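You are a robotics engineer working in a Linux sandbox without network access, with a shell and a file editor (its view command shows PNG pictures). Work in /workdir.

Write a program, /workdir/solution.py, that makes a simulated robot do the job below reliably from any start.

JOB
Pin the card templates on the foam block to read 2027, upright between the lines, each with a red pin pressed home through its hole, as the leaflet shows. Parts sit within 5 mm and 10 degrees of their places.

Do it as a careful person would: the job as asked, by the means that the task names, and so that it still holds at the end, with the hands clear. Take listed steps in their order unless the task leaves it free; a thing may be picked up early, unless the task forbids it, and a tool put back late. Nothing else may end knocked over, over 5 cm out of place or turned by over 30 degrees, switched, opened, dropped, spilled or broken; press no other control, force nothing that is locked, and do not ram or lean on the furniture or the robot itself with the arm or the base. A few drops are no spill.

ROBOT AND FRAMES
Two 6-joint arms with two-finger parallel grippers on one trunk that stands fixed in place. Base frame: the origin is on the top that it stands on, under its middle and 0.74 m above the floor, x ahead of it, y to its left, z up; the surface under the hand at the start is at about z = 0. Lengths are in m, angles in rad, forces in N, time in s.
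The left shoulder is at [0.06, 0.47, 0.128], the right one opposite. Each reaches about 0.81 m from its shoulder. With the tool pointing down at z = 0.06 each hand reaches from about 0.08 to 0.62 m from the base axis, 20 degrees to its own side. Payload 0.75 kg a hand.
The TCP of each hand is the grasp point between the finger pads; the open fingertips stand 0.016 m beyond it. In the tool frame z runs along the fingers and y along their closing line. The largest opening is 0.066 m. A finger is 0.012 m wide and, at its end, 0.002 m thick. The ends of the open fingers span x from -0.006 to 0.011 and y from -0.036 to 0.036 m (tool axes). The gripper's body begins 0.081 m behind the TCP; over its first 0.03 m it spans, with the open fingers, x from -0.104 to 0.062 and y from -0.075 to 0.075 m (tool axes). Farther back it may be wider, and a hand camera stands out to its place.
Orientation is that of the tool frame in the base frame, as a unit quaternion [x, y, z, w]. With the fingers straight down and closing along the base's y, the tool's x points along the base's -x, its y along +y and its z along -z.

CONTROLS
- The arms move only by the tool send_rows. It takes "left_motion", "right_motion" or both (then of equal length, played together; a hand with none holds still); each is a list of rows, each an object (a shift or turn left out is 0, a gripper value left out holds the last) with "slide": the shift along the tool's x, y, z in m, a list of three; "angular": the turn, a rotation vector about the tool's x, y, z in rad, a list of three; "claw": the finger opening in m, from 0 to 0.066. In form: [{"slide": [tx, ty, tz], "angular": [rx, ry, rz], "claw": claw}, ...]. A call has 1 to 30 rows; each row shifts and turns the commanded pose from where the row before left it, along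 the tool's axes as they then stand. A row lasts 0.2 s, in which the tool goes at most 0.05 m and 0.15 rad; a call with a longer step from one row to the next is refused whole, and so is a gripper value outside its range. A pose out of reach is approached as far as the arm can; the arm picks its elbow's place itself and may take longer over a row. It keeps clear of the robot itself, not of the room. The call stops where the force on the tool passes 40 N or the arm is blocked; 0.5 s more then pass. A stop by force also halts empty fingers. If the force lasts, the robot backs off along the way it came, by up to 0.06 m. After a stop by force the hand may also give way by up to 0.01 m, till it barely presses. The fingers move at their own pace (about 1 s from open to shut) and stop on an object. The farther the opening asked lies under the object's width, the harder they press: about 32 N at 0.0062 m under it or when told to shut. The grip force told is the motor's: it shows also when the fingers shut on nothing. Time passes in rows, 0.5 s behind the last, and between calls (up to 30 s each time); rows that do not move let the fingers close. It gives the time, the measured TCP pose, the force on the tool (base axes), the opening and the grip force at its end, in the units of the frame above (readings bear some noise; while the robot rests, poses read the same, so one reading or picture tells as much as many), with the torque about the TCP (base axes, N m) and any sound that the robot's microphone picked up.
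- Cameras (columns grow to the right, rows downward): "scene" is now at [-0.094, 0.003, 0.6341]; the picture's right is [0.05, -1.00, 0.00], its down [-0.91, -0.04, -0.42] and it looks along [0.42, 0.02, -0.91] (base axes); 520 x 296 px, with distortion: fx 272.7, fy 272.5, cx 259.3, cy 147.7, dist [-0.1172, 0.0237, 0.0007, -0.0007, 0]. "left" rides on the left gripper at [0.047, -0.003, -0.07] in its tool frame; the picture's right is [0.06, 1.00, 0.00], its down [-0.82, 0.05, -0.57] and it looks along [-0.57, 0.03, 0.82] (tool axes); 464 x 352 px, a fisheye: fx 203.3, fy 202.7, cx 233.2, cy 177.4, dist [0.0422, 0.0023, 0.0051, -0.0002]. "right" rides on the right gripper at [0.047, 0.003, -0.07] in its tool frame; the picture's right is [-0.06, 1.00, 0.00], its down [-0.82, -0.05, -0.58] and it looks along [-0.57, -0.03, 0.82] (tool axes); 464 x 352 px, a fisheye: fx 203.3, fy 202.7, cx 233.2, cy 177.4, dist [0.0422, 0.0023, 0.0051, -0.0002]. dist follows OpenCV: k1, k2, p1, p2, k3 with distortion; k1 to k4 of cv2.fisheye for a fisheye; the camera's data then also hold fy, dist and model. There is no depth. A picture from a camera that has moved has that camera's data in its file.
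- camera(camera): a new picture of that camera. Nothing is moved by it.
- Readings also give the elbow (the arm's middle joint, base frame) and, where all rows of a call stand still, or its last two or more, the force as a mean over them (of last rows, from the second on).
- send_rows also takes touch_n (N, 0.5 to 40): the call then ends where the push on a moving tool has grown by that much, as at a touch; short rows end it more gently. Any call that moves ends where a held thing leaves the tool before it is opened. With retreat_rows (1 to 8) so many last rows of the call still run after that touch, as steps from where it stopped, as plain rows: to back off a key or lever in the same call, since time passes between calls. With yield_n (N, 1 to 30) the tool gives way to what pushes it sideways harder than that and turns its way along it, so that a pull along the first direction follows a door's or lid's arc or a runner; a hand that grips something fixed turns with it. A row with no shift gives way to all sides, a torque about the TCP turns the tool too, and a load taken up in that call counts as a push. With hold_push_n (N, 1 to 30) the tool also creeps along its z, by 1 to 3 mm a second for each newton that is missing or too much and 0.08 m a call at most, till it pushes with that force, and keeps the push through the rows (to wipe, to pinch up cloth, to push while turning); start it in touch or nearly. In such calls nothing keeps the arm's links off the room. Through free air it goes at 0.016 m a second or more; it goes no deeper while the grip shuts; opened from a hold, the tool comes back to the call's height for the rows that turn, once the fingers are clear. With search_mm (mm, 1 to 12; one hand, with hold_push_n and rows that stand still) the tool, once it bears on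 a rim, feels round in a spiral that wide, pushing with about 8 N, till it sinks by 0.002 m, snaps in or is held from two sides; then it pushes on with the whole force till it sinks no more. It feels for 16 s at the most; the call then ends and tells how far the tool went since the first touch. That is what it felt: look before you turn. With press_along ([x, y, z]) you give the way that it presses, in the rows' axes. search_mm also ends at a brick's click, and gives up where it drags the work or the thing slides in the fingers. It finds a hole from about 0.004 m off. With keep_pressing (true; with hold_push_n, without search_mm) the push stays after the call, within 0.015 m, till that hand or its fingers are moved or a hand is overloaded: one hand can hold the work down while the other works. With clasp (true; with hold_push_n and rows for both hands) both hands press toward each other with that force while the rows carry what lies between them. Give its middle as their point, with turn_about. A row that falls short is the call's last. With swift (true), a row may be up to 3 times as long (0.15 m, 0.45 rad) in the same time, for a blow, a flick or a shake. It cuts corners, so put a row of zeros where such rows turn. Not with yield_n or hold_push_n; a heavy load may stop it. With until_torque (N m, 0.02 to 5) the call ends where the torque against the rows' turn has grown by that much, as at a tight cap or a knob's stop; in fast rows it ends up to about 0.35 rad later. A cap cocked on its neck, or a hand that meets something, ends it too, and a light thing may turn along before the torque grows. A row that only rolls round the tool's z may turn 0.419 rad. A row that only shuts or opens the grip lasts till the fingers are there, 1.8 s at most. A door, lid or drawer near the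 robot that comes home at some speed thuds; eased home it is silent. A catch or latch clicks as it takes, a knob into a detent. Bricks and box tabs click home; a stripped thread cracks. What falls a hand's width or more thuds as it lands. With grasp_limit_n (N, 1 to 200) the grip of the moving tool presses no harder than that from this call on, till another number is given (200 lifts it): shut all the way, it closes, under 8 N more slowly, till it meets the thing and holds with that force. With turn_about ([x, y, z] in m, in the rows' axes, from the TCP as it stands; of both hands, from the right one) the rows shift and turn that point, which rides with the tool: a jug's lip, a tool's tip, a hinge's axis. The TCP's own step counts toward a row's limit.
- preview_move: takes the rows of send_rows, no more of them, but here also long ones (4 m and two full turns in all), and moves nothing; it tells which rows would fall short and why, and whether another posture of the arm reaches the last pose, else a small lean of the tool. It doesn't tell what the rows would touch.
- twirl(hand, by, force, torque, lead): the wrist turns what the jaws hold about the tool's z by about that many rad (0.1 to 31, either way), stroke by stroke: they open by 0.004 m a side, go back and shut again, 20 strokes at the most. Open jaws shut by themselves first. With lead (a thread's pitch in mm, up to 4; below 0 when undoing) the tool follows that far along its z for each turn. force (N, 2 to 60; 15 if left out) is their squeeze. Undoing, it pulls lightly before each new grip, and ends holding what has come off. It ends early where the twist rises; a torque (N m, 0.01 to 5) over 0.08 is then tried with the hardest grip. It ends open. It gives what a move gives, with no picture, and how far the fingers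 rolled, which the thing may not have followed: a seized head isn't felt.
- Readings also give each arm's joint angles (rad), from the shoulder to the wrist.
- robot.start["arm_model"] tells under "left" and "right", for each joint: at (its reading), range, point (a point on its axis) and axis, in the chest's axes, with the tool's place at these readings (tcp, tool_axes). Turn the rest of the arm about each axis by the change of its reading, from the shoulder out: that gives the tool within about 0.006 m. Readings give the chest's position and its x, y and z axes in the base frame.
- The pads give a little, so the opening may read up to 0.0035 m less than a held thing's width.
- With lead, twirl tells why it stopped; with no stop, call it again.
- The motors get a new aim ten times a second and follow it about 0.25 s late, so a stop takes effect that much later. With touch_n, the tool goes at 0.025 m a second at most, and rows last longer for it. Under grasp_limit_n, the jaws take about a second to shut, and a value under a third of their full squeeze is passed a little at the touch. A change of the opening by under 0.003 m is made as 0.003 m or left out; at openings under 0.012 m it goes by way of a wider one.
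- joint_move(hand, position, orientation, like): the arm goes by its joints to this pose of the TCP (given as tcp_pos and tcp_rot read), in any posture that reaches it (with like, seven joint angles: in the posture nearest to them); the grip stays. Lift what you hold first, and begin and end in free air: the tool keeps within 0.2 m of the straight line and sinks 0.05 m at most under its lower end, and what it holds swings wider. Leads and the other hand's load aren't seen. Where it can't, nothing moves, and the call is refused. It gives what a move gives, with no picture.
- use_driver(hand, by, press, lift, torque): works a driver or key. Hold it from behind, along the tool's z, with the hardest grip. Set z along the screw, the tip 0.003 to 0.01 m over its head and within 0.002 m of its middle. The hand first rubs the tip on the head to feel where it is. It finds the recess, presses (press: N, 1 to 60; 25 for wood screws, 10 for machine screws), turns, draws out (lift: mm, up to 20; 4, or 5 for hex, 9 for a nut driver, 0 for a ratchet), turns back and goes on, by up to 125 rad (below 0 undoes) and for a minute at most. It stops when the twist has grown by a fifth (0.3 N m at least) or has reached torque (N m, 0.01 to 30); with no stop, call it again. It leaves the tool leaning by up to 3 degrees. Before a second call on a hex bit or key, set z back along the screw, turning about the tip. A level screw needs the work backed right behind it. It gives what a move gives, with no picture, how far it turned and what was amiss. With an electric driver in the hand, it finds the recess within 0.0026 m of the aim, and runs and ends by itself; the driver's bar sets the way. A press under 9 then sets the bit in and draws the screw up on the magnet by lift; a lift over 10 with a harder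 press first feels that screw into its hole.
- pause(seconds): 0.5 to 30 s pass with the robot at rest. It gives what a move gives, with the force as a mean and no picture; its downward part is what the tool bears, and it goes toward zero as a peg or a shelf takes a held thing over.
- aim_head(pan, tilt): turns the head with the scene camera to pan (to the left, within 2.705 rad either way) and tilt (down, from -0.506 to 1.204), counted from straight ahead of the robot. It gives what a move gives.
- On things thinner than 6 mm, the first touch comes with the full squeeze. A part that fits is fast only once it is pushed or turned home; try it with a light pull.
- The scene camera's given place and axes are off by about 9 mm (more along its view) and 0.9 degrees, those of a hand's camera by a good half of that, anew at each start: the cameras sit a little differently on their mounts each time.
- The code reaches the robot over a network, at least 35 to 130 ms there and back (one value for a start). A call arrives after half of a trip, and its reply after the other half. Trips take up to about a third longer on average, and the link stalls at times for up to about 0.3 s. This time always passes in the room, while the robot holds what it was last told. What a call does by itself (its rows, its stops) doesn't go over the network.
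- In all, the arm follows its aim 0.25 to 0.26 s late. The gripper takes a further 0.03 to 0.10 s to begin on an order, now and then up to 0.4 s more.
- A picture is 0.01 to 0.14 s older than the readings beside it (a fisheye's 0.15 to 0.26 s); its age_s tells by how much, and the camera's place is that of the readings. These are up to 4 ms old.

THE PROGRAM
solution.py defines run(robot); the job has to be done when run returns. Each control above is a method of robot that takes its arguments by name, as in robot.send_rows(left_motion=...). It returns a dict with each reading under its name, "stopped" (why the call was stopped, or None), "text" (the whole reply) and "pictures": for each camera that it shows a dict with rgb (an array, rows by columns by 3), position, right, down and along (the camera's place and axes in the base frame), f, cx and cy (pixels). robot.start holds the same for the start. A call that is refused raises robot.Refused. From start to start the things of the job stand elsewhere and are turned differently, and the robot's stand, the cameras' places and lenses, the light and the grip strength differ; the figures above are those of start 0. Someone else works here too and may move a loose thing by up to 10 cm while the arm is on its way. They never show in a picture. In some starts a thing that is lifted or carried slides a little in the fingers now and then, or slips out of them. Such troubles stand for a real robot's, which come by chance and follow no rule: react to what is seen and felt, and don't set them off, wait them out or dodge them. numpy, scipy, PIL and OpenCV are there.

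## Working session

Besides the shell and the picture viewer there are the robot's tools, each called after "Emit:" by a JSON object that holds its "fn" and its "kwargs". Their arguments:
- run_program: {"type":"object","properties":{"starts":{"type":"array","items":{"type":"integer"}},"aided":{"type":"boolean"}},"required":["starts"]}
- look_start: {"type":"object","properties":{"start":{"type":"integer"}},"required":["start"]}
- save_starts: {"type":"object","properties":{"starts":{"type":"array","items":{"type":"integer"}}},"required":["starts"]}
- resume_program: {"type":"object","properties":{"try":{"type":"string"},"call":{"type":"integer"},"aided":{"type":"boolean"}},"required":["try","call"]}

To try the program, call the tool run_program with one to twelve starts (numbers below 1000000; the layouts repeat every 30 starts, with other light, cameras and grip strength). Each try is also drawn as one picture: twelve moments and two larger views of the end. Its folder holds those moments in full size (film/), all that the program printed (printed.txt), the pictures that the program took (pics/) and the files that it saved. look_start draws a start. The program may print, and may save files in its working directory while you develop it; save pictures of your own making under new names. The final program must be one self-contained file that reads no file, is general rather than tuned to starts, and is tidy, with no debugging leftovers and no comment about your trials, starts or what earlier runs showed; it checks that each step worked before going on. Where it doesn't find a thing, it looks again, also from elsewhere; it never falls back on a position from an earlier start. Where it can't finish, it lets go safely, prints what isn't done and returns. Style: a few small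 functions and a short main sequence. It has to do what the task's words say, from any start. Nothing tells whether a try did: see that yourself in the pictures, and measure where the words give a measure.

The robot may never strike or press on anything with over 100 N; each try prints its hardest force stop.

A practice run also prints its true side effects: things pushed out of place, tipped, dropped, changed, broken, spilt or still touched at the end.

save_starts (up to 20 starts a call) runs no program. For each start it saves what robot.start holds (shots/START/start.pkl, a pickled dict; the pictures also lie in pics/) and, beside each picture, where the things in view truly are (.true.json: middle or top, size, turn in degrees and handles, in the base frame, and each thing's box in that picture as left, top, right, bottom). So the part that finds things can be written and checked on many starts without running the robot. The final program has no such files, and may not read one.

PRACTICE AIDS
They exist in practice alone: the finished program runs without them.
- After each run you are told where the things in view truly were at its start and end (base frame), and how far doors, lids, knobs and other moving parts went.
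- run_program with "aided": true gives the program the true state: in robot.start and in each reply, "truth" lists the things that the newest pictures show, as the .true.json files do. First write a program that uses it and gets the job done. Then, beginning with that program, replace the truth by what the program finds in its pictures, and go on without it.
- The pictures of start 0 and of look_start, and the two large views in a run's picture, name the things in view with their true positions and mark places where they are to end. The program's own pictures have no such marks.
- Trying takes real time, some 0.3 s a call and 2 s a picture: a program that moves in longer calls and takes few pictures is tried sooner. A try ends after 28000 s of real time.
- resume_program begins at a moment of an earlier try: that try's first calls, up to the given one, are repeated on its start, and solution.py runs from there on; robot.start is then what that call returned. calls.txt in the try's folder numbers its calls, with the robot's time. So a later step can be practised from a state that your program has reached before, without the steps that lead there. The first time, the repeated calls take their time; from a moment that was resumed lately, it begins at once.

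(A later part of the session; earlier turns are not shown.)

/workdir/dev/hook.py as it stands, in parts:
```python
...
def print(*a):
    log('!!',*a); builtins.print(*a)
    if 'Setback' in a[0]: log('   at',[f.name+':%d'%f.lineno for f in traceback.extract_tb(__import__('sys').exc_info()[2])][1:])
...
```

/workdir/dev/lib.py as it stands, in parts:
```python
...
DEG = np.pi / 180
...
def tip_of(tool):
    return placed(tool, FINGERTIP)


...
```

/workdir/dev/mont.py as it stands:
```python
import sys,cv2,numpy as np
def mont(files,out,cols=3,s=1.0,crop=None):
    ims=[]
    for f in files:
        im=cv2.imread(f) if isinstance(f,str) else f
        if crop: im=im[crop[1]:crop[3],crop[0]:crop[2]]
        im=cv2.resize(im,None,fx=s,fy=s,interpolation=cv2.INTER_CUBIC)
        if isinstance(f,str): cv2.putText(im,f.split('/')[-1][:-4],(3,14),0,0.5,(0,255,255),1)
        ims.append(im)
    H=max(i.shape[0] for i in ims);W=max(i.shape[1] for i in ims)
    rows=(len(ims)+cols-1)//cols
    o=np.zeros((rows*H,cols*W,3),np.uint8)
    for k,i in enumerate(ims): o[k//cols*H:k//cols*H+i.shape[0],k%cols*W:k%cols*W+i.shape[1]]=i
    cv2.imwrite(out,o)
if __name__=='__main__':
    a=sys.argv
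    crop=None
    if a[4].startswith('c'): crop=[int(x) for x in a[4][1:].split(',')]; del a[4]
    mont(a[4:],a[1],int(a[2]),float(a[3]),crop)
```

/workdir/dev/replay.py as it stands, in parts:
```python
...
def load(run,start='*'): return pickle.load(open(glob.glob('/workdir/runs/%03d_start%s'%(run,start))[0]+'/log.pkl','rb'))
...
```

Emit:
{"fn": "run_program", "kwargs": {"starts": [15,16,19,23,24,26,27,28], "aided": true}}

```text
start 15: the program ran to its end; ended at 995 s after 618 calls; force stops 0; side effects: none; picture: runs/026_start15/film.png
truly, at the start (base frame, m): punched card two middle [0.295, 0.182, 0.019], turned -90.0 degrees; punched card nought middle [0.191, 0.182, 0.019], turned -90.0 degrees; punched card two middle [0.191, 0.258, 0.019], turned -90.0 degrees; punched card seven middle [0.295, 0.258, 0.019], turned -90.0 degrees; red push pin middle [0.203, -0.186, 0.029], turned -90.0 degrees; red push pin middle [0.203, -0.214, 0.029], turned -90.0 degrees; red push pin middle [0.203, -0.242, 0.029], turned -90.0 degrees; red push pin middle [0.203, -0.27, 0.029], turned -90.0 degrees; template leaflet middle [0.509, -0.053, 0.133], turned -86.0 degrees; template work board middle [0.243, 0.0, 0.014], turned -90.0 degrees; ruled foam block middle [0.181, 0.0, 0.032], turned -90.0 degrees
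truly, at the end (base frame, m): punched card two middle [0.182, 0.094, 0.054], turned -88.0 degrees; punched card nought middle [0.181, 0.029, 0.054], turned -87.0 degrees; punched card two middle [0.181, -0.031, 0.054], turned -89.0 degrees; punched card seven middle [0.181, -0.095, 0.054], turned -89.0 degrees; red push pin middle [0.176, -0.031, 0.056], turned -112.0 degrees; red push pin middle [0.204, 0.032, 0.056], turned -102.0 degrees; red push pin middle [0.182, -0.099, 0.056], turned -105.0 degrees; red push pin middle [0.176, 0.095, 0.056], turned -103.0 degrees; ruled foam block middle [0.182, 0.0, 0.032], turned -90.0 degrees; template work board middle [0.243, 0.0, 0.014], turned -90.0 degrees; template leaflet middle [0.509, -0.053, 0.133], turned -86.0 degrees
Setback at digit 2: injected drop.
Setback at digit 2: injected drop.
Setback at digit 2: the left hand has no proper hold.
Setback at digit 2: injected drop.
Setback at digit 3: something is in the right hand's way.
Setback at digit 3: injected drop.
Setback at digit 4: the pin is not seen where it should be.
All four digits are pinned.

start 16: the program ran to its end; ended at 612 s after 383 calls; force stops 0; side effects: none; picture: runs/026_start16/film.png
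truly, at the start (base frame, m): punched card two middle [0.245, 0.182, 0.019], turned -90.0 degrees; punched card nought middle [0.141, 0.182, 0.019], turned -90.0 degrees; punched card two middle [0.141, 0.258, 0.019], turned -90.0 degrees; punched card seven middle [0.245, 0.258, 0.019], turned -90.0 degrees; red push pin middle [0.153, -0.186, 0.029], turned -90.0 degrees; red push pin middle [0.153, -0.214, 0.029], turned -90.0 degrees; red push pin middle [0.153, -0.242, 0.029], turned -90.0 degrees; red push pin middle [0.153, -0.27, 0.029], turned -90.0 degrees; template leaflet middle [0.477, -0.08, 0.133], turned -92.0 degrees; template work board middle [0.193, 0.0, 0.014], turned -90.0 degrees; ruled foam block middle [0.131, 0.0, 0.032], turned -90.0 degrees
truly, at the end (base frame, m): punched card two middle [0.132, 0.093, 0.054], turned -90.0 degrees; punched card nought middle [0.131, 0.029, 0.054], turned -88.0 degrees; punched card two middle [0.131, -0.031, 0.054], turned -89.0 degrees; punched card seven middle [0.245, 0.258, 0.019], turned -90.0 degrees; red push pin middle [0.157, -0.147, 0.024], turned 124.0 degrees; red push pin middle [0.153, 0.031, 0.056], turned -105.0 degrees; red push pin middle [0.125, 0.094, 0.056], turned -103.0 degrees; red push pin middle [0.226, -0.195, 0.017], turned -108.0 degrees; template leaflet middle [0.477, -0.08, 0.133], turned -92.0 degrees; ruled foam block middle [0.131, 0.0, 0.032], turned -90.0 degrees; template work board middle [0.193, 0.0, 0.014], turned -90.0 degrees
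Setback at digit 1: injected drop.
Setback at digit 1: injected drop.
Setback at digit 3: injected drop.
Setback at digit 3: the right hand fell short of its aim.
Setback at digit 3: the right hand fell short of its aim.
Setback at digit 3: the right hand fell short of its aim.
Setback at digit 3: the right hand fell short of its aim.
Setback at digit 3: the right hand fell short of its aim.
Setback at digit 3: the right hand fell short of its aim.
Setback at digit 3: the right hand fell short of its aim.
Not done: the digits 2, 7 are not pinned.

start 19: the program ran to its end; ended at 696 s after 443 calls; force stops 0; side effects: none; picture: runs/026_start19/film.png
truly, at the start (base frame, m): punched card two middle [0.245, 0.182, 0.019], turned -90.0 degrees; punched card nought middle [0.141, 0.182, 0.019], turned -90.0 degrees; punched card two middle [0.141, 0.258, 0.019], turned -90.0 degrees; punched card seven middle [0.245, 0.258, 0.019], turned -90.0 degrees; red push pin middle [0.153, -0.186, 0.029], turned -90.0 degrees; red push pin middle [0.153, -0.214, 0.029], turned -90.0 degrees; red push pin middle [0.153, -0.242, 0.029], turned -90.0 degrees; red push pin middle [0.153, -0.27, 0.029], turned -90.0 degrees; template leaflet middle [0.471, -0.034, 0.133], turned -90.0 degrees; ruled foam block middle [0.131, 0.0, 0.032], turned -90.0 degrees; template work board middle [0.193, 0.0, 0.014], turned -90.0 degrees
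truly, at the end (base frame, m): punched card two middle [0.131, 0.093, 0.054], turned -90.0 degrees; punched card nought middle [0.131, 0.03, 0.054], turned -91.0 degrees; punched card two middle [0.131, -0.031, 0.054], turned -87.0 degrees; punched card seven middle [0.131, -0.095, 0.054], turned -89.0 degrees; red push pin middle [0.131, -0.1, 0.056], turned -102.0 degrees; red push pin middle [0.125, -0.032, 0.056], turned -101.0 degrees; red push pin middle [0.153, 0.031, 0.056], turned -102.0 degrees; red push pin middle [0.125, 0.094, 0.056], turned -105.0 degrees; template work board middle [0.193, 0.0, 0.014], turned -90.0 degrees; ruled foam block middle [0.131, -0.001, 0.032], turned -90.0 degrees; template leaflet middle [0.471, -0.034, 0.133], turned -90.0 degrees
Setback at digit 1: injected drop.
Setback at digit 1: the left hand has no proper hold.
Setback at digit 4: injected drop.
All four digits are pinned.

start 23: the program ran to its end; ended at 981 s after 564 calls; force stops 0; side effects: none; picture: runs/026_start23/film.png
truly, at the start (base frame, m): punched card two middle [0.245, 0.232, 0.019], turned -90.0 degrees; punched card nought middle [0.141, 0.232, 0.019], turned -90.0 degrees; punched card two middle [0.141, 0.308, 0.019], turned -90.0 degrees; punched card seven middle [0.245, 0.308, 0.019], turned -90.0 degrees; red push pin middle [0.153, -0.136, 0.029], turned -90.0 degrees; red push pin middle [0.153, -0.164, 0.029], turned -90.0 degrees; red push pin middle [0.153, -0.192, 0.029], turned -90.0 degrees; red push pin middle [0.153, -0.22, 0.029], turned -90.0 degrees; template work board middle [0.193, 0.05, 0.014], turned -90.0 degrees; ruled foam block middle [0.131, 0.05, 0.032], turned -90.0 degrees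; template leaflet middle [0.472, 0.154, 0.133], turned -88.0 degrees
truly, at the end (base frame, m): punched card two middle [0.132, 0.144, 0.054], turned -89.0 degrees; punched card nought middle [0.151, 0.158, 0.064], turned -89.0 degrees; punched card two middle [0.141, 0.308, 0.019], turned -90.0 degrees; punched card seven middle [0.245, 0.308, 0.019], turned -90.0 degrees; red push pin middle [0.153, -0.136, 0.029], turned -90.0 degrees; red push pin middle [0.153, -0.164, 0.029], turned -90.0 degrees; red push pin middle [0.126, 0.145, 0.056], turned -112.0 degrees; red push pin middle [0.26, -0.211, 0.017], turned 152.0 degrees; template leaflet middle [0.472, 0.154, 0.133], turned -88.0 degrees; ruled foam block middle [0.132, 0.05, 0.032], turned -90.0 degrees; template work board middle [0.193, 0.05, 0.014], turned -90.0 degrees
Setback at digit 1: injected drop.
Setback at digit 1: the pin is not home yet.
Setback at digit 2: injected drop.
Setback at digit 2: no loose 0 is in sight.
Setback at digit 2: no loose 0 is in sight.
Setback at digit 2: no loose 0 is in sight.
Setback at digit 2: no loose 0 is in sight.
Setback at digit 2: no loose 0 is in sight.
Setback at digit 2: no loose 0 is in sight.
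Setback at digit 2: no loose 0 is in sight.
Not done: the digits 0, 2, 7 are not pinned.

start 24: the program ran to its end; ended at 1121 s after 706 calls; force stops 0; side effects: none; picture: runs/026_start24/film.png
truly, at the start (base frame, m): punched card two middle [0.245, 0.232, 0.019], turned -90.0 degrees; punched card nought middle [0.141, 0.232, 0.019], turned -90.0 degrees; punched card two middle [0.141, 0.308, 0.019], turned -90.0 degrees; punched card seven middle [0.245, 0.308, 0.019], turned -90.0 degrees; red push pin middle [0.153, -0.136, 0.029], turned -90.0 degrees; red push pin middle [0.153, -0.164, 0.029], turned -90.0 degrees; red push pin middle [0.153, -0.192, 0.029], turned -90.0 degrees; red push pin middle [0.153, -0.22, 0.029], turned -90.0 degrees; template leaflet middle [0.471, 0.048, 0.133], turned -91.0 degrees; template work board middle [0.193, 0.05, 0.014], turned -90.0 degrees; ruled foam block middle [0.131, 0.05, 0.032], turned -90.0 degrees; snowflake leaflet middle [0.469, -0.874, 0.213], turned -90.0 degrees
truly, at the end (base frame, m): punched card two middle [0.132, 0.143, 0.054], turned -92.0 degrees; punched card nought middle [0.131, 0.08, 0.054], turned -89.0 degrees; punched card two middle [0.131, 0.018, 0.054], turned -94.0 degrees; punched card seven middle [0.131, -0.044, 0.054], turned -89.0 degrees; red push pin middle [0.153, 0.081, 0.056], turned -125.0 degrees; red push pin middle [0.125, 0.018, 0.056], turned -19.0 degrees; red push pin middle [0.125, 0.144, 0.056], turned -116.0 degrees; red push pin middle [0.131, -0.05, 0.056], turned -171.0 degrees; ruled foam block middle [0.131, 0.05, 0.032], turned -90.0 degrees; template work board middle [0.193, 0.05, 0.014], turned -90.0 degrees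; template leaflet middle [0.471, 0.048, 0.133], turned -91.0 degrees
Setback at digit 1: injected drop.
Setback at digit 1: injected drop.
Setback at digit 1: injected drop.
Setback at digit 2: injected drop.
Setback at digit 2: the pin is not seen where it should be.
Setback at digit 3: stopped in row 2 (left hand): the held thing left the tool; the commanded pose is now the measured one.
Setback at digit 3: the left hand has no proper hold.
Setback at digit 3: the left hand has no proper hold.
All four digits are pinned.

start 26: the program ran to its end; ended at 1020 s after 609 calls; force stops 0; side effects: none; picture: runs/026_start26/film.png
truly, at the start (base frame, m): punched card two middle [0.345, 0.282, 0.019], turned -90.0 degrees; punched card nought middle [0.241, 0.282, 0.019], turned -90.0 degrees; punched card two middle [0.241, 0.358, 0.019], turned -90.0 degrees; punched card seven middle [0.345, 0.358, 0.019], turned -90.0 degrees; red push pin middle [0.253, -0.086, 0.029], turned -90.0 degrees; red push pin middle [0.253, -0.114, 0.029], turned -90.0 degrees; red push pin middle [0.253, -0.142, 0.029], turned -90.0 degrees; red push pin middle [0.253, -0.17, 0.029], turned -90.0 degrees; ruled foam block middle [0.231, 0.1, 0.032], turned -90.0 degrees; template work board middle [0.293, 0.1, 0.014], turned -90.0 degrees; template leaflet middle [0.571, 0.173, 0.133], turned -91.0 degrees
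truly, at the end (base frame, m): punched card two middle [0.231, 0.193, 0.054], turned -92.0 degrees; punched card nought middle [0.23, 0.13, 0.054], turned -89.0 degrees; punched card two middle [0.278, 0.273, 0.017], turned 85.0 degrees; punched card seven middle [0.345, 0.358, 0.019], turned -90.0 degrees; red push pin middle [0.253, -0.086, 0.029], turned -90.0 degrees; red push pin middle [0.253, -0.114, 0.029], turned -90.0 degrees; red push pin middle [0.253, 0.132, 0.056], turned -132.0 degrees; red push pin middle [0.225, 0.195, 0.056], turned -145.0 degrees; ruled foam block middle [0.231, 0.1, 0.032], turned -90.0 degrees; template work board middle [0.293, 0.1, 0.014], turned -90.0 degrees; template leaflet middle [0.571, 0.173, 0.133], turned -91.0 degrees
Setback at digit 3: injected drop.
Setback at digit 3: no loose 2 is in sight.
Setback at digit 3: no loose 2 is in sight.
Setback at digit 3: no loose 2 is in sight.
Setback at digit 3: no loose 2 is in sight.
Setback at digit 3: no loose 2 is in sight.
Setback at digit 3: no loose 2 is in sight.
Setback at digit 3: no loose 2 is in sight.
Not done: the digits 2, 7 are not pinned.

start 27: the program ran to its end; ended at 1319 s after 813 calls; force stops 0; side effects: none; picture: runs/026_start27/film.png
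truly, at the start (base frame, m): punched card two middle [0.245, 0.182, 0.019], turned -90.0 degrees; punched card nought middle [0.141, 0.182, 0.019], turned -90.0 degrees; punched card two middle [0.141, 0.258, 0.019], turned -90.0 degrees; punched card seven middle [0.245, 0.258, 0.019], turned -90.0 degrees; red push pin middle [0.153, -0.186, 0.029], turned -90.0 degrees; red push pin middle [0.153, -0.214, 0.029], turned -90.0 degrees; red push pin middle [0.153, -0.242, 0.029], turned -90.0 degrees; red push pin middle [0.153, -0.27, 0.029], turned -90.0 degrees; template leaflet middle [0.466, -0.029, 0.133], turned -93.0 degrees; ruled foam block middle [0.131, 0.0, 0.032], turned -90.0 degrees; template work board middle [0.193, 0.0, 0.014], turned -90.0 degrees
truly, at the end (base frame, m): punched card two middle [0.22, 0.124, 0.012], turned -82.0 degrees; punched card nought middle [0.13, 0.032, 0.054], turned -91.0 degrees; punched card two middle [0.13, 0.093, 0.054], turned -92.0 degrees; punched card seven middle [0.245, 0.258, 0.019], turned -90.0 degrees; red push pin middle [0.152, 0.031, 0.056], turned -106.0 degrees; red push pin middle [0.124, 0.094, 0.056], turned -103.0 degrees; ruled foam block middle [0.13, -0.001, 0.032], turned -90.0 degrees; template work board middle [0.193, 0.0, 0.014], turned -90.0 degrees; template leaflet middle [0.466, -0.029, 0.133], turned -93.0 degrees
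Setback at digit 1: injected drop.
Setback at digit 1: injected drop.
Setback at digit 3: no loose 2 is in sight.
Setback at digit 3: no loose 2 is in sight.
Setback at digit 3: no loose 2 is in sight.
Setback at digit 3: no loose 2 is in sight.
Setback at digit 3: no loose 2 is in sight.
Setback at digit 3: no loose 2 is in sight.
Setback at digit 3: no loose 2 is in sight.
Setback at digit 3: no loose 2 is in sight.
Not done: the digits 2, 7 are not pinned.

start 28: the program ran to its end; ended at 856 s after 541 calls; force stops 0; side effects: none; picture: runs/026_start28/film.png
truly, at the start (base frame, m): punched card two middle [0.245, 0.232, 0.019], turned -90.0 degrees; punched card nought middle [0.141, 0.232, 0.019], turned -90.0 degrees; punched card two middle [0.141, 0.308, 0.019], turned -90.0 degrees; punched card seven middle [0.245, 0.308, 0.019], turned -90.0 degrees; red push pin middle [0.153, -0.136, 0.029], turned -90.0 degrees; red push pin middle [0.153, -0.164, 0.029], turned -90.0 degrees; red push pin middle [0.153, -0.192, 0.029], turned -90.0 degrees; red push pin middle [0.153, -0.22, 0.029], turned -90.0 degrees; template leaflet middle [0.472, 0.032, 0.133], turned -92.0 degrees; template work board middle [0.193, 0.05, 0.014], turned -90.0 degrees; ruled foam block middle [0.131, 0.05, 0.032], turned -90.0 degrees
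truly, at the end (base frame, m): punched card two middle [0.131, 0.146, 0.054], turned -89.0 degrees; punched card nought middle [0.13, 0.081, 0.054], turned -87.0 degrees; punched card two middle [0.18, 0.108, 0.036], turned -123.0 degrees; punched card seven middle [0.245, 0.308, 0.019], turned -90.0 degrees; red push pin middle [0.152, 0.082, 0.056], turned -111.0 degrees; red push pin middle [0.124, 0.145, 0.056], turned -102.0 degrees; ruled foam block middle [0.13, 0.051, 0.032], turned -90.0 degrees; template work board middle [0.193, 0.05, 0.014], turned -90.0 degrees; template leaflet middle [0.472, 0.032, 0.133], turned -92.0 degrees
Setback at digit 3: injected drop.
Setback at digit 3: the 2 is not seen where it should be.
Setback at digit 3: stopped in row 2 (left hand): the held thing left the tool; the commanded pose is now the measured one.
Setback at digit 3: no loose 2 is in sight.
Setback at digit 3: no loose 2 is in sight.
Setback at digit 3: no loose 2 is in sight.
Setback at digit 3: no loose 2 is in sight.
Setback at digit 3: no loose 2 is in sight.
Not done: the digits 2, 7 are not pinned.
```

```bash
cd /workdir; for s in 16 23 26 27 28; do echo "=== $s"; grep -v "^    v" runs/026_start$s/log.txt | grep -A14 "INJECT" | cut -c1-200 | tail -42 | grep -v "^   at\|two-view\|SLOT"; done
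```

```text
=== 16
     true two [244 183  19] -90 0; nought [141 182  19] -90 0; two [141 258  19] -90 0; seven [245 258  19] -90 0; block [131   0  32] -90 0
  pick left 2 w 44 h0 l20 call 50
  miss [-0.3 -0.2  0.7] F [ 1.  -0.4  0.8]
  grip 43.0 8.0
  place tilt 0 h0 l19 call 64
  inhand shift (-0.4 0.8 -0.3 | -0.1 -0.7 -4.3) 42.7
 RESULT card 0 [ 1.7 -0.5] yaw 0.1 True
  found Pin (27.4 -271.9 -39.5 | 0.0 0.0 0.2)
     true pin [ 153 -186   29] -90 0; pin [ 153 -214   29] -90 0; pin [ 153 -242   29] -90 0; pin [ 153 -270   29] -90 0; block [131   0  32] -90 0
  pick right Pin w 11.5 h-25 l29 call 85
--
INJECT pin at [  25.7 -270.6   23.5] call 99
!! Setback at digit 1: injected drop.
  found card (1.5 94.0 -0.5 | 0.0 0.0 0.0)
     true two [133  94  54] -90 0; nought [141 182  19] -90 0; two [141 258  19] -90 0; seven [245 258  19] -90 0; block [131   0  32] -90 0
 RESULT card 0 [ 1.5 -0.5] yaw 0.0 True
  found Pin (27.3 -245.1 -39.4 | 0.0 0.0 0.2)
     true pin [ 153 -186   29] -90 0; pin [ 153 -214   29] -90 0; pin [ 153 -242   29] -90 0; pin [ 226 -195   17] -108 90; block [131   0  32] -90 0
  pick right Pin w 11.5 h-25 l29 call 121
  miss [1.1 0.6 1.2] F [0.3 1.2 2.4]
  grip 10.9 33.3
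--
INJECT pin at [  26.4 -105.3   48.7] call 301
!! Setback at digit 3: injected drop.
  found card (-0.1 -32.2 -0.5 | 0.0 0.0 0.8)
     true two [132  93  54] -90 0; nought [131  29  54] -88 0; two [131 -31  54] -89 0; seven [245 258  19] -90 0; block [131   0  32] -90 0
 RESULT card 2 [-0.1 -0.8] yaw 0.8 True
  found LyingPin (89.1 -194.8 -41.8 | -0.0 -0.0 -18.2)
     true pin [ 157 -147   24] 124 116; pin [153  31  56] -105 0; pin [125  94  56] -103 0; pin [ 226 -195   17] -108 90; block [131   0  32] -90 0
  pick right LyingPin w 11.5 h-18 l25 call 323
  #328 right hand out of reach, approached as far as the arm can: row 3 (row 3: the arm would meet the robot's body; short by 0.005 m and 0.017 rad)
!! Setback at digit 3: the right hand fell short of its aim.
  #329 right hand out of reach, approached as far as the arm can: row 2 (row 2: the arm would meet the robot's body; short by 0.012 m and 0.0 rad)
!! Setback at digit 3: the right hand fell short of its aim.
=== 23
INJECT pin at [  65.5 -163.2   61.3] call 96
!! Setback at digit 1: injected drop.
  found card (-0.7 95.5 -0.1 | 0.0 0.0 -0.4)
     true two [130 146  54] -90 0; nought [141 232  19] -90 0; two [141 308  19] -90 0; seven [245 308  19] -90 0; block [131  50  32] -90 0
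 RESULT card 0 [-0.7  1.1] yaw -0.4 True
  found Pin (26.8 -243.9 -39.4 | 0.0 0.0 0.3)
     true pin [ 153 -136   29] -90 0; pin [ 153 -164   29] -90 0; pin [ 153 -192   29] -90 0; pin [ 260 -211   17] 152 90; block [131  50  32] -90 0
  pick right Pin w 11.5 h-25 l35 call 118
  miss [ 0.4  0.5 -0.1] F [1.3 0.6 2.5]
  grip 11.2 23.8
--
INJECT card at [17.5 67.6 52.2] call 232
!! Setback at digit 2: injected drop.
!! Setback at digit 2: no loose 0 is in sight.
!! Setback at digit 2: no loose 0 is in sight.
!! Setback at digit 2: no loose 0 is in sight.
!! Setback at digit 2: no loose 0 is in sight.
=== 26
INJECT card at [60.2 88.9 55. ] call 203
!! Setback at digit 3: injected drop.
!! Setback at digit 3: no loose 2 is in sight.
!! Setback at digit 3: no loose 2 is in sight.
!! Setback at digit 3: no loose 2 is in sight.
!! Setback at digit 3: no loose 2 is in sight.
=== 27
INJECT card at [ 41.3 108.2  44.3] call 36
!! Setback at digit 1: injected drop.
  found card (82.4 145.9 -42.1 | -0.0 0.0 -2.8)
     true two [213 146  12] -93 0; nought [141 182  19] -90 0; two [141 258  19] -90 0; seven [245 258  19] -90 0; block [131   0  32] -90 0
  pick left 2 w 14 h-47 l27 call 52
  miss [0.7 0.8 1.9] F [-0.4  0.5  8.7]
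  grip 13.3 9.0
  place tilt 0 h-47 l25 call 66
INJECT card at [10.4 90.  45. ] call 69
!! Setback at digit 1: injected drop.
  found card (10.5 256.7 -35.0 | -0.0 0.0 -0.3)
     true two [220 124  12] -82 180; nought [141 182  19] -90 0; two [141 258  19] -90 0; seven [245 258  19] -90 0; block [131   0  32] -90 0
  pick left 2 w 44 h0 l20 call 89
  miss [-0.3 -0.4  0.3] F [ 1.2 -0.5  2.2]
  grip 43.1 8.4
  place tilt 0 h0 l20 call 103
 RESULT card 0 [-0.5 -0.5] yaw 0.2 True
  found Pin (23.8 -269.4 -39.4 | 0.0 0.0 0.1)
     true pin [ 153 -186   29] -90 0; pin [ 153 -214   29] -90 0; pin [ 153 -242   29] -90 0; pin [ 153 -270   29] -90 0; block [131   0  32] -90 0
  pick right Pin w 11.5 h-25 l29 call 126
  miss [-0.8  0.   0.2] F [1.3 0.1 2.6]
=== 28
INJECT card at [31.9 -2.3 50.1] call 234
!! Setback at digit 3: injected drop.
  found card (35.5 47.7 0.7 | -3.4 6.3 -26.4)
     true two [131 144  54] -90 0; nought [131  80  54] -87 0; two [166  96  55] -116 8; seven [245 308  19] -90 0; block [131  49  32] -90 0
  pick left 2 w 14 h63 l24 call 250
!! Setback at digit 3: the 2 is not seen where it should be.
  found card (35.8 49.3 1.5 | -0.0 0.0 -24.6)
     true two [131 144  54] -90 0; nought [131  80  54] -87 0; two [166  97  55] -115 4; seven [245 308  19] -90 0; block [130  50  32] -90 0
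  pick left 2 w 14 h65 l26 call 276
  miss [ 0.8 -0.2  1. ] F [ 0.4 -1.1  3.1]
  #287 stopped in row 2 (left hand): the held thing left the tool; the commanded pose is now the measured one
```

```bash
cd /workdir; for s in 23 26 27 28; do ls runs/026_start$s/pics | grep scene.png | tail -3 | head -1; done; python3 - <<'E'
import glob,cv2,numpy as np,pickle,sys
sys.path.insert(0,'dev')
from replay import *
ims=[]
for s in (23,26,27,28):
    L=load(26,s)
    print(s,[ (t['name'],np.round(np.array(t['centre'])*1000),t['yaw'],t['tilt']) for t in [l for l in L if 'given' in l['state']][-1]['truth'] if 'card' in t['name']])
    l=[l for l in L if 'given' in l['state']][-3]
    im=l['pic']['rgb'][60:260,80:380,::-1]; ims.append(cv2.resize(im,None,fx=2.5,fy=2.5,interpolation=cv2.INTER_CUBIC))
cv2.imwrite('v/a.png',np.vstack([np.hstack(ims[:2]),np.hstack(ims[2:])]))
E
```

```text
568_scene.png
609_scene.png
798_scene.png
545_scene.png
23 [('punched card two', array([132., 144.,  54.]), -89.0, 0), ('punched card nought', array([151., 158.,  64.]), -89.0, 23), ('punched card two', array([141., 308.,  19.]), -90.0, 0), ('punched card seven', array([245., 308.,  19.]), -90.0, 0)]
26 [('punched card two', array([231., 193.,  54.]), -92.0, 0), ('punched card nought', array([230., 130.,  54.]), -89.0, 0), ('punched card two', array([278., 273.,  17.]), 85.0, 170), ('punched card seven', array([345., 358.,  19.]), -90.0, 0)]
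27 [('punched card two', array([220., 124.,  12.]), -82.0, 180), ('punched card nought', array([130.,  32.,  54.]), -91.0, 0), ('punched card two', array([130.,  93.,  54.]), -92.0, 0), ('punched card seven', array([245., 258.,  19.]), -90.0, 0)]
28 [('punched card two', array([131., 146.,  54.]), -89.0, 0), ('punched card nought', array([130.,  81.,  54.]), -87.0, 0), ('punched card two', array([180., 108.,  36.]), -123.0, 70), ('punched card seven', array([245., 308.,  19.]), -90.0, 0)]
```

View /workdir/v/a.png

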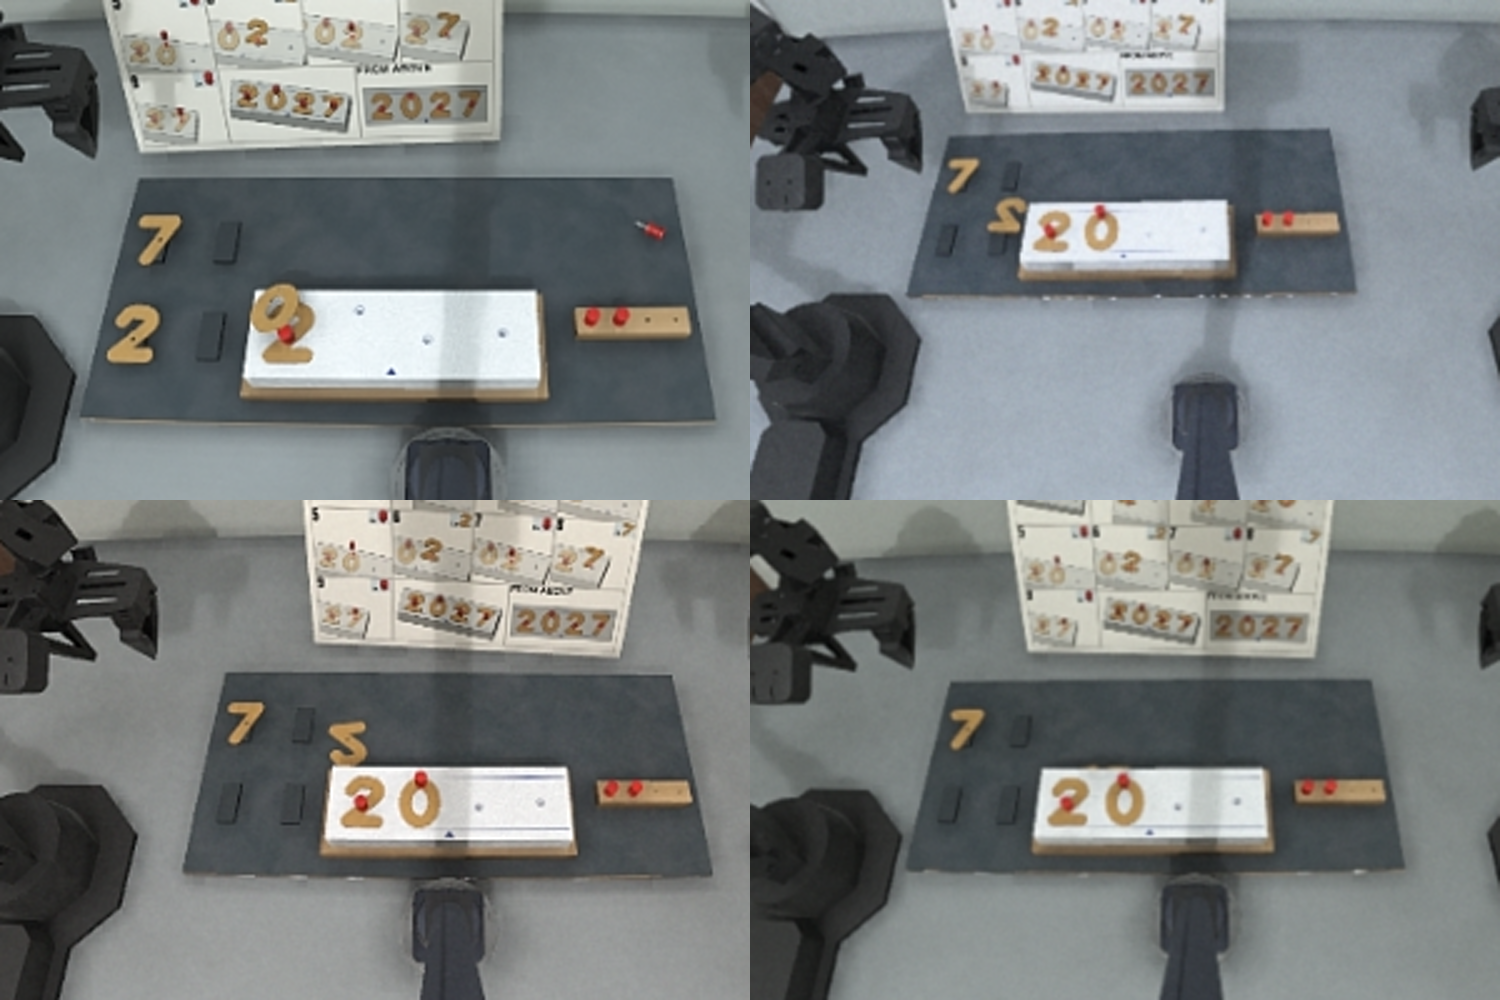

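```bash
cd /workdir; for s in 15 19 24; do echo "=== $s"; grep -v "^    v" runs/026_start$s/log.txt | grep -B7 -A3 "Setback.*\(proper\|left the tool\|way\|not seen\)" | cut -c1-200 | grep -v "SLOT"; done; echo; grep -v "^    v" runs/026_start23/log.txt | grep -B7 -A10 "not home" | cut -c1-230
```

```text
=== 15
!! Setback at digit 2: injected drop.
   at ['g:1315', 'lay_card:1027', 'g:1315', 'place_card:996', 'travel:646', 'drive:1375']
  found card (14.6 75.8 8.8 | 21.3 10.9 4.0)
     true two [180  93  54] -88 0; nought [196  74  64] -93 24; two [191 258  19] -90 0; seven [295 258  19] -90 0; block [180  -1  32] -90 0
  pick left 0 w 14 h-26 l41 call 170
  miss [-0.7 -0.4  1.2] F [ 0.5 -1.5  1.7]
!! Setback at digit 2: the left hand has no proper hold.
   at ['g:1315', 'lay_card:1022', 'lift:931', 'g:1315', 'pick:906', 'g:1315', 'grip:671', 'check_grip:676']
  found card (20.5 78.4 0.9 | 0.0 0.0 8.0)
--
  miss [ 0.1 -0.6 -0.4] F [ 1.3 -0.7  2.8]
  grip 43.0 8.4
  inhand shift (2.1 -0.6 1.8 | 0.2 -0.4 0.2) 43.0
  place tilt 0 h0 l20 call 330
 RESULT card 2 [-1.2  0.2] yaw 0.7 True
  found Pin (20.3 -185.1 -39.5 | 0.0 0.0 0.2)
  pick right Pin w 11.5 h-25 l29 call 351
!! Setback at digit 3: something is in the right hand's way.
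   at ['g:1315', 'pin_card:1206', 'take_pin:1115', 'take_standing_pin:1091', 'g:1315', 'pick:904', 'descend:659']
  found card (-1.2 -32.5 -0.3 | 0.0 0.0 0.8)
--
  miss [-1. -0.  1.] F [ 0.5 -1.3  2.1]
  grip 13.4 9.9
  place tilt 0 h90 l18 call 518
 RESULT card 3 [-0.4 -1.4] yaw 1.5 True
  found LyingPin (69.9 -21.0 -41.9 | 0.0 0.0 -108.4)
     true pin [175 -31  56] -112 0; pin [203  32  56] -102 0; pin [248 -24  17] 161 90; pin [175  95  56] -103 0; block [181   1  32] -90 0
  pick right LyingPin w 11.5 h-108 l24 call 539
!! Setback at digit 4: the pin is not seen where it should be.
   at ['g:1315', 'pin_card:1206', 'take_pin:1115', 'take_lying_pin:1101', 'g:1315', 'pick:902', 'expect:455']
  found card (-0.8 -95.6 -0.6 | -0.0 0.0 0.7)
=== 19
!! Setback at digit 1: injected drop.
   at ['g:1315', 'lay_card:1027', 'g:1315', 'place_card:996', 'travel:646', 'drive:1375']
  found card (104.3 170.2 -38.4 | 17.3 1.5 -2.9)
     true two [236 169  18] -93 17; nought [141 182  19] -90 0; two [141 258  19] -90 0; seven [245 258  19] -90 0; block [131   0  32] -90 0
  pick left 2 w 14 h-92 l17 call 52
  miss [0.5 0.7 1.2] F [ 0.7 -1.   7.7]
!! Setback at digit 1: the left hand has no proper hold.
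   at ['g:1315', 'lay_card:1022', 'lift:931', 'g:1315', 'pick:906', 'g:1315', 'grip:671', 'check_grip:676']
  found card (106.7 170.1 -39.0 | 17.0 1.4 -1.4)
=== 24
  pick right Pin w 11.5 h-25 l29 call 272
  miss [-0.8  0.4 -0.5] F [1.  0.9 2. ]
  grip 11.0 30.9
  two-view (-1.4 0.1 -0.1 | 0.8 1.6 0.0) tip [-2.6  2.2 12.7] tilt 1.4 [1]
  two-view (0.4 0.3 -0.2 | 0.5 -1.1 0.0) tip [-0.6  1.9  6.7] tilt 1.5 [1]
  two-view (0.1 -0.4 0.4 | -0.7 1.0 -0.0) tip [-0.4  1.2  4.6] tilt 1.4 [1]
  push h-34 l29 [ 0.1 -0.1 -0.2] 3:[ 0.4 -2.6 -4.8]2 6:-10.1/6 8:-14.4/10 0:[  1.   -1.7 -14.1]8 True
!! Setback at digit 2: the pin is not seen where it should be.
   at ['g:1315', 'pin_card:1215', 'expect:455']
  found card (-0.2 30.5 -0.2 | -0.0 0.0 1.8)
--
  found card (11.4 260.3 -35.0 | -0.0 0.0 0.1)
  pick left 2 w 44 h0 l20 call 379
  miss [0.5 1.2 0. ] F [0.5 0.8 1.1]
  grip 43.0 9.6
  inhand shift (1.3 0.9 0.7 | 0.3 -0.1 1.5) 43.0
  place tilt 0 h-1 l20 call 393
  #395 stopped in row 2 (left hand): the held thing left the tool; the commanded pose is now the measured one
!! Setback at digit 3: stopped in row 2 (left hand): the held thing left the tool; the commanded pose is now the measured one.
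   at ['g:1315', 'lay_card:1027', 'g:1315', 'place_card:996', 'travel:644', 'drive:1376', 'drive:624', 'send:1305', 'send:615']
  found card (-7.0 279.2 -38.6 | 10.6 -6.7 -150.1)
     true two [132 143  54] -92 0; nought [131  79  54] -89 0; two [124 329  16] 121 12; seven [245 308  19] -90 0; block [131  49  32] -90 0
  pick left 2 w 14 h119 l12 call 411
  miss [ 1.  -1.2  3.4] F [-2.5  8.4 22.3]
!! Setback at digit 3: the left hand has no proper hold.
   at ['g:1315', 'lay_card:1022', 'lift:931', 'g:1315', 'pick:906', 'g:1315', 'grip:671', 'check_grip:676']
  found card (-10.1 274.4 -38.6 | 13.3 -1.9 -148.5)
     true two [132 143  54] -92 0; nought [131  79  54] -89 0; two [120 324  17] 122 13; seven [245 308  19] -90 0; block [131  49  32] -90 0
  pick left 2 w 14 h-58 l6 call 441
  miss [0.2 0.4 3.7] F [-0.4  7.4 27.4]
!! Setback at digit 3: the left hand has no proper hold.
   at ['g:1315', 'lay_card:1022', 'lift:931', 'g:1315', 'pick:906', 'g:1315', 'grip:671', 'check_grip:676']
  found card (-12.4 275.0 -39.0 | 12.7 -1.8 -150.8)

  pick right Pin w 11.5 h-25 l35 call 118
  miss [ 0.4  0.5 -0.1] F [1.3 0.6 2.5]
  grip 11.2 23.8
  two-view (-2.5 0.6 -0.9 | -0.2 0.5 0.0) tip [-1.8  4.6 10.4] tilt 0.6 [1]
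  two-view (0.5 -0.0 0.2 | 0.3 -0.8 -0.0) tip [-0.1  1.1  4.8] tilt 0.6 [1]
  two-view (-0.1 -0.0 0.1 | -0.1 0.7 0.0) tip [0.3 1.4 4.1] tilt 0.3 [1]
  push h-36 l33 [ 0.2 -0.4 -0.7] 3:[ 0.8 -2.4 -0.1]-2 6:-0.2/-0 8:-1.2/1 10:-5.3/1 11:-5.9/10 12:-5.8/6 13:-6.3/12 14:-6.3/9 15:-6.4/13 16:-6.6/12 18:-7.4/14 0:[ 3.2 -1.7 -7.5]0 True
!! Setback at digit 1: the pin is not home yet.
   at ['g:1315', 'pin_card:1217']
SLOT 0 call 174 t 258
  found card (0.3 94.5 -0.2 | 0.0 0.0 0.5)
     true two [132 144  54] -89 0; nought [141 232  19] -90 0; two [141 308  19] -90 0; seven [245 308  19] -90 0; block [132  50  32] -90 0
 RESULT card 0 [ 0.3 -0.1] yaw 0.5 True
  found Pin (-5.2 95.1 -6.6 | -0.0 0.0 0.0)
     true pin [ 153 -136   29] -90 0; pin [ 153 -164   29] -90 0; pin [126 145  62] -112 0; pin [ 260 -211   17] 152 90; block [132  50  32] -90 0
  pick right Pin w 11.5 h-49 l40 call 186
  miss [0.3 0.2 2.3] F [-0.4  0.7  2.1]
  grip 11.2 23.5
```

```bash
cd /workdir; awk '/call 272/,/Setback at digit 2: the pin/' runs/026_start24/log.txt | cut -c1-200; echo; awk '/call 351/,/Setback at digit 3: some/' runs/026_start15/log.txt | cut -c1-200;  python3 - <<'E'
import sys; sys.path.insert(0,'dev')
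from replay import *
S=pickle.load(open('runs/026_start15/sends.pkl','rb'))
for s in S:
    if 350<=s['n']<=360:
        p=s['pose']; print(s['n'],s['side'],'tip',tip_of(p),'close',p[:3,1],'F',s['F'],s['load'],s['opening'],s['joints']/DEG)
E
```

```text
  pick right Pin w 11.5 h-25 l29 call 272
    v87 r Pin m=0.86 (164.6 -159.8 13.3 | 0.0 0.0 -25.0) cam [-0.1 -0.2  0.1] [-1.  -0.3  1.5]
    v88 r Pin m=0.93 (164.9 -159.9 13.1 | 0.0 0.0 -25.0) cam [-0.1 -0.2  0.1] [-0.3  0.3  1. ]
    v89 r Pin m=0.96 (165.4 -160.1 13.0 | 0.0 0.0 -25.0) cam [ 0.  -0.3  0.2] [-0.4  0.4  0.6]
    v90 r Pin m=0.97 (165.6 -160.3 13.0 | 0.0 0.0 -25.0) cam [-0.1 -0.1  0.1] [-0.2  0.2  0.2]
  miss [-0.8  0.4 -0.5] F [1.  0.9 2. ]
  grip 11.0 30.9
    v91 l Foam m=0.93 (142.4 55.8 53.0 | -0.0 -0.0 -0.2) cam [-0.3 -0.2  0.4] [-0.2  0.3 -0.3]
    v91 l Foam m=0.88 (142.4 55.8 53.0 | -0.0 -0.0 -0.2) cam [-0.   0.1  0. ] [-0.1 -0.  -0.4]
    v92 r Foam m=0.97 (142.4 55.8 53.0 | -0.0 -0.0 -0.2) cam [ 0.3  0.2 -0.3] [-0.2  2.9  1.3]
    v92 r Foam m=0.95 (142.4 55.8 53.0 | -0.0 -0.0 -0.2) cam [-0.1  0.2  0.1] [ 0.1  1.  -0.6]
    v93 r Foam m=0.97 (142.4 55.8 53.0 | -0.0 -0.0 -0.2) cam [-0.1  0.  -0. ] [ 0.4 -0.4  0.3]
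    v93 r Foam m=0.96 (142.4 55.8 53.0 | -0.0 -0.0 -0.2) cam [ 0. -0.  0.] [ 0.  -0.1  0.1]
    v94 r Foam m=0.94 (142.4 55.8 53.0 | -0.0 -0.0 -0.2) cam [0.1 0.  0.1] [-0.4  0.3  0.2]
    v94 r Foam m=0.94 (142.4 55.8 53.0 | -0.0 -0.0 -0.2) cam [ 0. -0. -0.] [ 0.  -0.3  0.2]
    v94 r 0 m=0.92 (142.4 88.9 52.9 | -0.0 -0.0 -0.6) cam [ 0.  -0.2  0. ] [ 0.1 -0.5  0.7]
    v95 l Foam m=0.91 (142.4 55.8 53.0 | -0.0 -0.0 -0.2) cam [ 0.1  0.1 -0.1] [-0.5  0.  -0.7]
    v95 l Foam m=0.90 (142.4 55.8 53.0 | -0.0 -0.0 -0.2) cam [ 0.   0.1 -0. ] [-0.  -0.2 -0.2]
    v95 l 0 m=0.98 (142.4 88.9 52.9 | -0.0 -0.0 -0.6) cam [ 0.1 -0.2 -0.1] [0.4 2.4 1.3]
    v94 r Pin m=0.54 (162.4 88.7 65.8 | -0.3 0.7 -35.1) cam [0. 0. 0.] [0. 0. 0.]
    v94 r Needle m=1.00 (162.6 89.0 65.8 | 0.5 0.8 -35.1) cam [0. 0. 0.] [0. 0. 0.]
    v95 l Pin m=0.73 (161.4 89.9 65.7 | 0.9 3.1 -35.1) cam [0. 0. 0.] [0. 0. 0.]
    v95 l Needle m=0.94 (161.9 89.5 65.7 | 0.8 1.2 -35.1) cam [0. 0. 0.] [0. 0. 0.]
  two-view (-1.4 0.1 -0.1 | 0.8 1.6 0.0) tip [-2.6  2.2 12.7] tilt 1.4 [1]
    v96 r Foam m=0.94 (142.4 55.8 53.0 | -0.0 -0.0 -0.2) cam [ 0.1 -0.   0.1] [-0.3  0.5 -0.1]
    v96 r Foam m=0.94 (142.4 55.8 53.0 | -0.0 -0.0 -0.2) cam [ 0.  0. -0.] [ 0. -0. -0.]
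    v96 r 0 m=0.87 (142.3 89.0 52.9 | -0.0 -0.0 -1.3) cam [ 0.  -0.1  0. ] [ 0.1 -0.3  0.4]
    v97 l Foam m=0.87 (142.4 55.8 53.0 | -0.0 -0.0 -0.2) cam [-0.1  0.   0.1] [-0.  -0.9  0. ]
    v97 l Foam m=0.86 (142.4 55.8 53.0 | -0.0 -0.0 -0.2) cam [ 0.   0.1 -0. ] [-0.1 -0.5 -0.4]
    v97 l 0 m=0.98 (142.3 89.0 52.9 | -0.0 -0.0 -1.3) cam [ 0.1 -0.2 -0.1] [0.2 2.6 0.9]
    v96 r Pin m=0.56 (163.5 88.7 59.9 | 0.3 1.6 -35.1) cam [0. 0. 0.] [0. 0. 0.]
    v96 r Needle m=0.95 (163.8 89.2 59.9 | 1.5 1.7 -35.1) cam [0. 0. 0.] [0. 0. 0.]
    v97 l Pin m=0.88 (163.1 89.7 59.7 | 1.6 2.2 -35.1) cam [0. 0. 0.] [0. 0. 0.]
    v97 l Needle m=1.00 (163.8 89.1 59.7 | 1.5 0.0 -35.1) cam [0. 0. 0.] [0. 0. 0.]
  two-view (0.4 0.3 -0.2 | 0.5 -1.1 0.0) tip [-0.6  1.9  6.7] tilt 1.5 [1]
    v98 r Foam m=0.93 (142.4 55.8 53.0 | -0.0 -0.0 -0.2) cam [-0.1  0.1 -0. ] [-0.4  0.  -0.6]
    v98 r Foam m=0.93 (142.4 55.8 53.0 | -0.0 -0.0 -0.2) cam [ 0.  0. -0.] [ 0.   0.1 -0.1]
    v98 r 0 m=0.83 (142.3 89.2 52.9 | -0.0 -0.0 -1.7) cam [-0.  -0.1  0. ] [ 0.1 -0.2  0.3]
    v99 l Foam m=0.87 (142.4 55.8 53.0 | -0.0 -0.0 -0.2) cam [-0.1  0.   0.1] [ 0.1 -1.3  0.1]
    v99 l Foam m=0.86 (142.4 55.8 53.0 | -0.0 -0.0 -0.2) cam [ 0.   0.1 -0. ] [-0.2 -0.7 -0.5]
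    v99 l 0 m=0.98 (142.3 89.2 52.9 | -0.0 -0.0 -1.7) cam [ 0.  -0.1 -0. ] [0.3 2.9 0.6]
    v98 r Pin m=0.52 (164.1 88.3 57.5 | 0.4 1.0 -35.1) cam [0. 0. 0.] [0. 0. 0.]
    v98 r Needle m=0.62 (164.5 88.2 57.6 | 0.7 0.8 -35.1) cam [0. 0. 0.] [0. 0. 0.]
    v99 l Pin m=0.83 (163.8 88.7 57.6 | 0.9 2.0 -35.1) cam [0. 0. 0.] [0. 0. 0.]
    v99 l Needle m=1.00 (164.1 88.5 57.6 | 0.9 1.0 -35.1) cam [0. 0. 0.] [0. 0. 0.]
  two-view (0.1 -0.4 0.4 | -0.7 1.0 -0.0) tip [-0.4  1.2  4.6] tilt 1.4 [1]
  push h-34 l29 [ 0.1 -0.1 -0.2] 3:[ 0.4 -2.6 -4.8]2 6:-10.1/6 8:-14.4/10 0:[  1.   -1.7 -14.1]8 True
    v100 l Foam m=0.85 (142.4 55.8 53.0 | -0.0 -0.0 -0.2) cam [-0.  0.  0.] [-0.2 -1.4 -0.1]
    v100 l Foam m=0.84 (142.4 55.8 53.0 | -0.0 -0.0 -0.2) cam [ 0.1  0.1 -0. ] [-0.3 -0.8 -0.5]
    v100 l 0 m=0.99 (142.3 87.0 52.9 | -0.0 0.0 1.1) cam [ 0. -0. -0.] [0.1 1.3 0.1]
    v100 l Pin m=0.18 NONE (164.3 87.4 40.9 | 0.0 0.0 0.0) cam [0. 0. 0.] [0. 0. 0.]
!! Setback at digit 2: the pin is not seen where it should be.

  pick right Pin w 11.5 h-25 l29 call 351
    v112 r Pin m=0.91 (204.8 -182.6 13.5 | -0.0 0.0 -25.0) cam [ 0.  -0.4  0.2] [ 0.7 -0.8  0.7]
    v113 r Pin m=0.92 (204.9 -182.7 13.5 | -0.0 0.0 -25.0) cam [ 0.  -0.3  0.2] [-0.   0.4  0.2]
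!! Setback at digit 3: something is in the right hand's way.
350 right tip [ 209.73 -180.25   82.81] close [-0.35 -0.94 -0.  ] F [-0.8  0.5  2.9] None 65.9 [  52.93    1.    116.52   20.89   66.92 -118.03]
352 right tip [ 208.97 -180.67   99.13] close [-0.35 -0.94 -0.  ] F [-0.1  0.3 -3.2] None 65.9 [  52.93   -0.73  115.25   20.77   69.54 -117.16]
353 right tip [ 210.68 -178.87  101.9 ] close [-0.42 -0.9  -0.1 ] F [ 2.2  3.6 -0.2] None 22.2 [  46.91   -2.42  119.22   30.93   67.12 -125.13]
354 right tip [ 214.18 -183.91   71.73] close [-0.42 -0.91  0.  ] F [-3.2 -3.1 -0.5] None 22.2 [  45.54    4.63  117.89   30.91   68.76 -125.91]
356 right tip [ 212.74 -182.37   52.22] close [-0.42 -0.91  0.  ] F [0.  0.9 2.5] None 22.2 [  46.35    6.65  119.61   31.63   64.79 -127.01]
358 right tip [ 211.52 -181.6    48.81] close [-0.42 -0.91 -0.01] F [ 4.3 -5.2 20. ] None 22.9 [  46.26    6.76  120.42   32.51   63.71 -128.04]
359 right tip [ 208.02 -182.56   78.92] close [-0.42 -0.91 -0.01] F [ 0.  -0.6 -4.1] None 22.2 [  46.81    2.96  118.35   30.97   68.73 -124.26]
360 right tip [ 210.47 -180.76   99.71] close [-0.42 -0.91 -0.07] F [ 0.4  1.2 -3.2] None 22.2 [  46.83   -0.94  118.17   30.73   68.96 -123.93]
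```

```bash
cd /workdir; grep -A1 "pick right Pin" <(grep -v "^    v" runs/026_start15/log.txt) | cut -c1-120; python3 dev/mont.py v/a.png 2 0.8 runs/026_start15/v112.jpg runs/026_start15/v113.jpg runs/026_start24/v098.jpg runs/026_start24/v099.jpg; grep -h Fingers runs/026*/log.txt
```

```text
  pick right Pin w 11.5 h-25 l29 call 54
  miss [0.2 0.3 3.4] F [ 0.2 -4.5 15.3]
--
  pick right Pin w 11.5 h-25 l29 call 231
  miss [-0.8  0.6  3.3] F [ 1.  -4.1 14. ]
--
  pick right Pin w 11.5 h-25 l29 call 268
  miss [0.7 0.6 3.5] F [ 2.5 -3.3 14.5]
--
  pick right Pin w 11.5 h-25 l29 call 351
!! Setback at digit 3: something is in the right hand's way.
--
  pick right Pin w 11.5 h-50 l29 call 380
  miss [-0.5  1.   2.9] F [-0.8 -2.2  9.1]
    v1 r Fingers m=0.74 (238.9 -98.8 138.0 | 177.9 9.5 -20.6) cam [0. 0. 0.] [0. 0. 0.]
    v3 l Fingers m=0.99 (227.2 107.4 135.8 | -178.8 9.6 18.7) cam [0. 0. 0.] [0. 0. 0.]
    v1 r Fingers m=0.99 (180.5 -104.4 135.0 | 178.9 9.1 -19.3) cam [0. 0. 0.] [0. 0. 0.]
    v3 l Fingers m=0.97 (187.0 116.4 138.3 | -178.9 9.4 19.0) cam [0. 0. 0.] [0. 0. 0.]
    v1 r Fingers m=1.00 (174.9 -111.8 133.2 | 179.4 9.4 -19.0) cam [0. 0. 0.] [0. 0. 0.]
    v3 l Fingers m=1.00 (169.4 102.1 132.3 | -178.5 9.4 19.6) cam [0. 0. 0.] [0. 0. 0.]
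    v1 r Fingers m=1.00 (163.4 -51.7 137.5 | 179.3 8.8 -19.6) cam [0. 0. 0.] [0. 0. 0.]
    v3 l Fingers m=0.99 (165.0 161.2 137.2 | -179.0 9.5 18.9) cam [0. 0. 0.] [0. 0. 0.]
    v1 r Fingers m=0.96 (192.0 -55.6 137.9 | 178.9 9.6 -19.0) cam [0. 0. 0.] [0. 0. 0.]
    v3 l Fingers m=0.97 (193.4 172.6 142.8 | -178.6 9.8 19.5) cam [0. 0. 0.] [0. 0. 0.]
    v1 r Fingers m=0.94 (279.4 -13.9 133.4 | 179.4 9.5 -18.3) cam [0. 0. 0.] [0. 0. 0.]
    v3 l Fingers m=1.00 (283.2 204.2 134.9 | -179.0 10.5 19.8) cam [0. 0. 0.] [0. 0. 0.]
    v1 r Fingers m=1.00 (189.0 -108.4 129.6 | 178.3 9.3 -19.7) cam [0. 0. 0.] [0. 0. 0.]
    v3 l Fingers m=1.00 (196.7 112.8 138.3 | -178.7 9.2 18.9) cam [0. 0. 0.] [0. 0. 0.]
    v1 r Fingers m=1.00 (180.2 -57.8 135.5 | 179.0 9.1 -18.2) cam [0. 0. 0.] [0. 0. 0.]
    v3 l Fingers m=1.00 (183.9 164.0 135.5 | -179.0 9.4 19.2) cam [0. 0. 0.] [0. 0. 0.]
```

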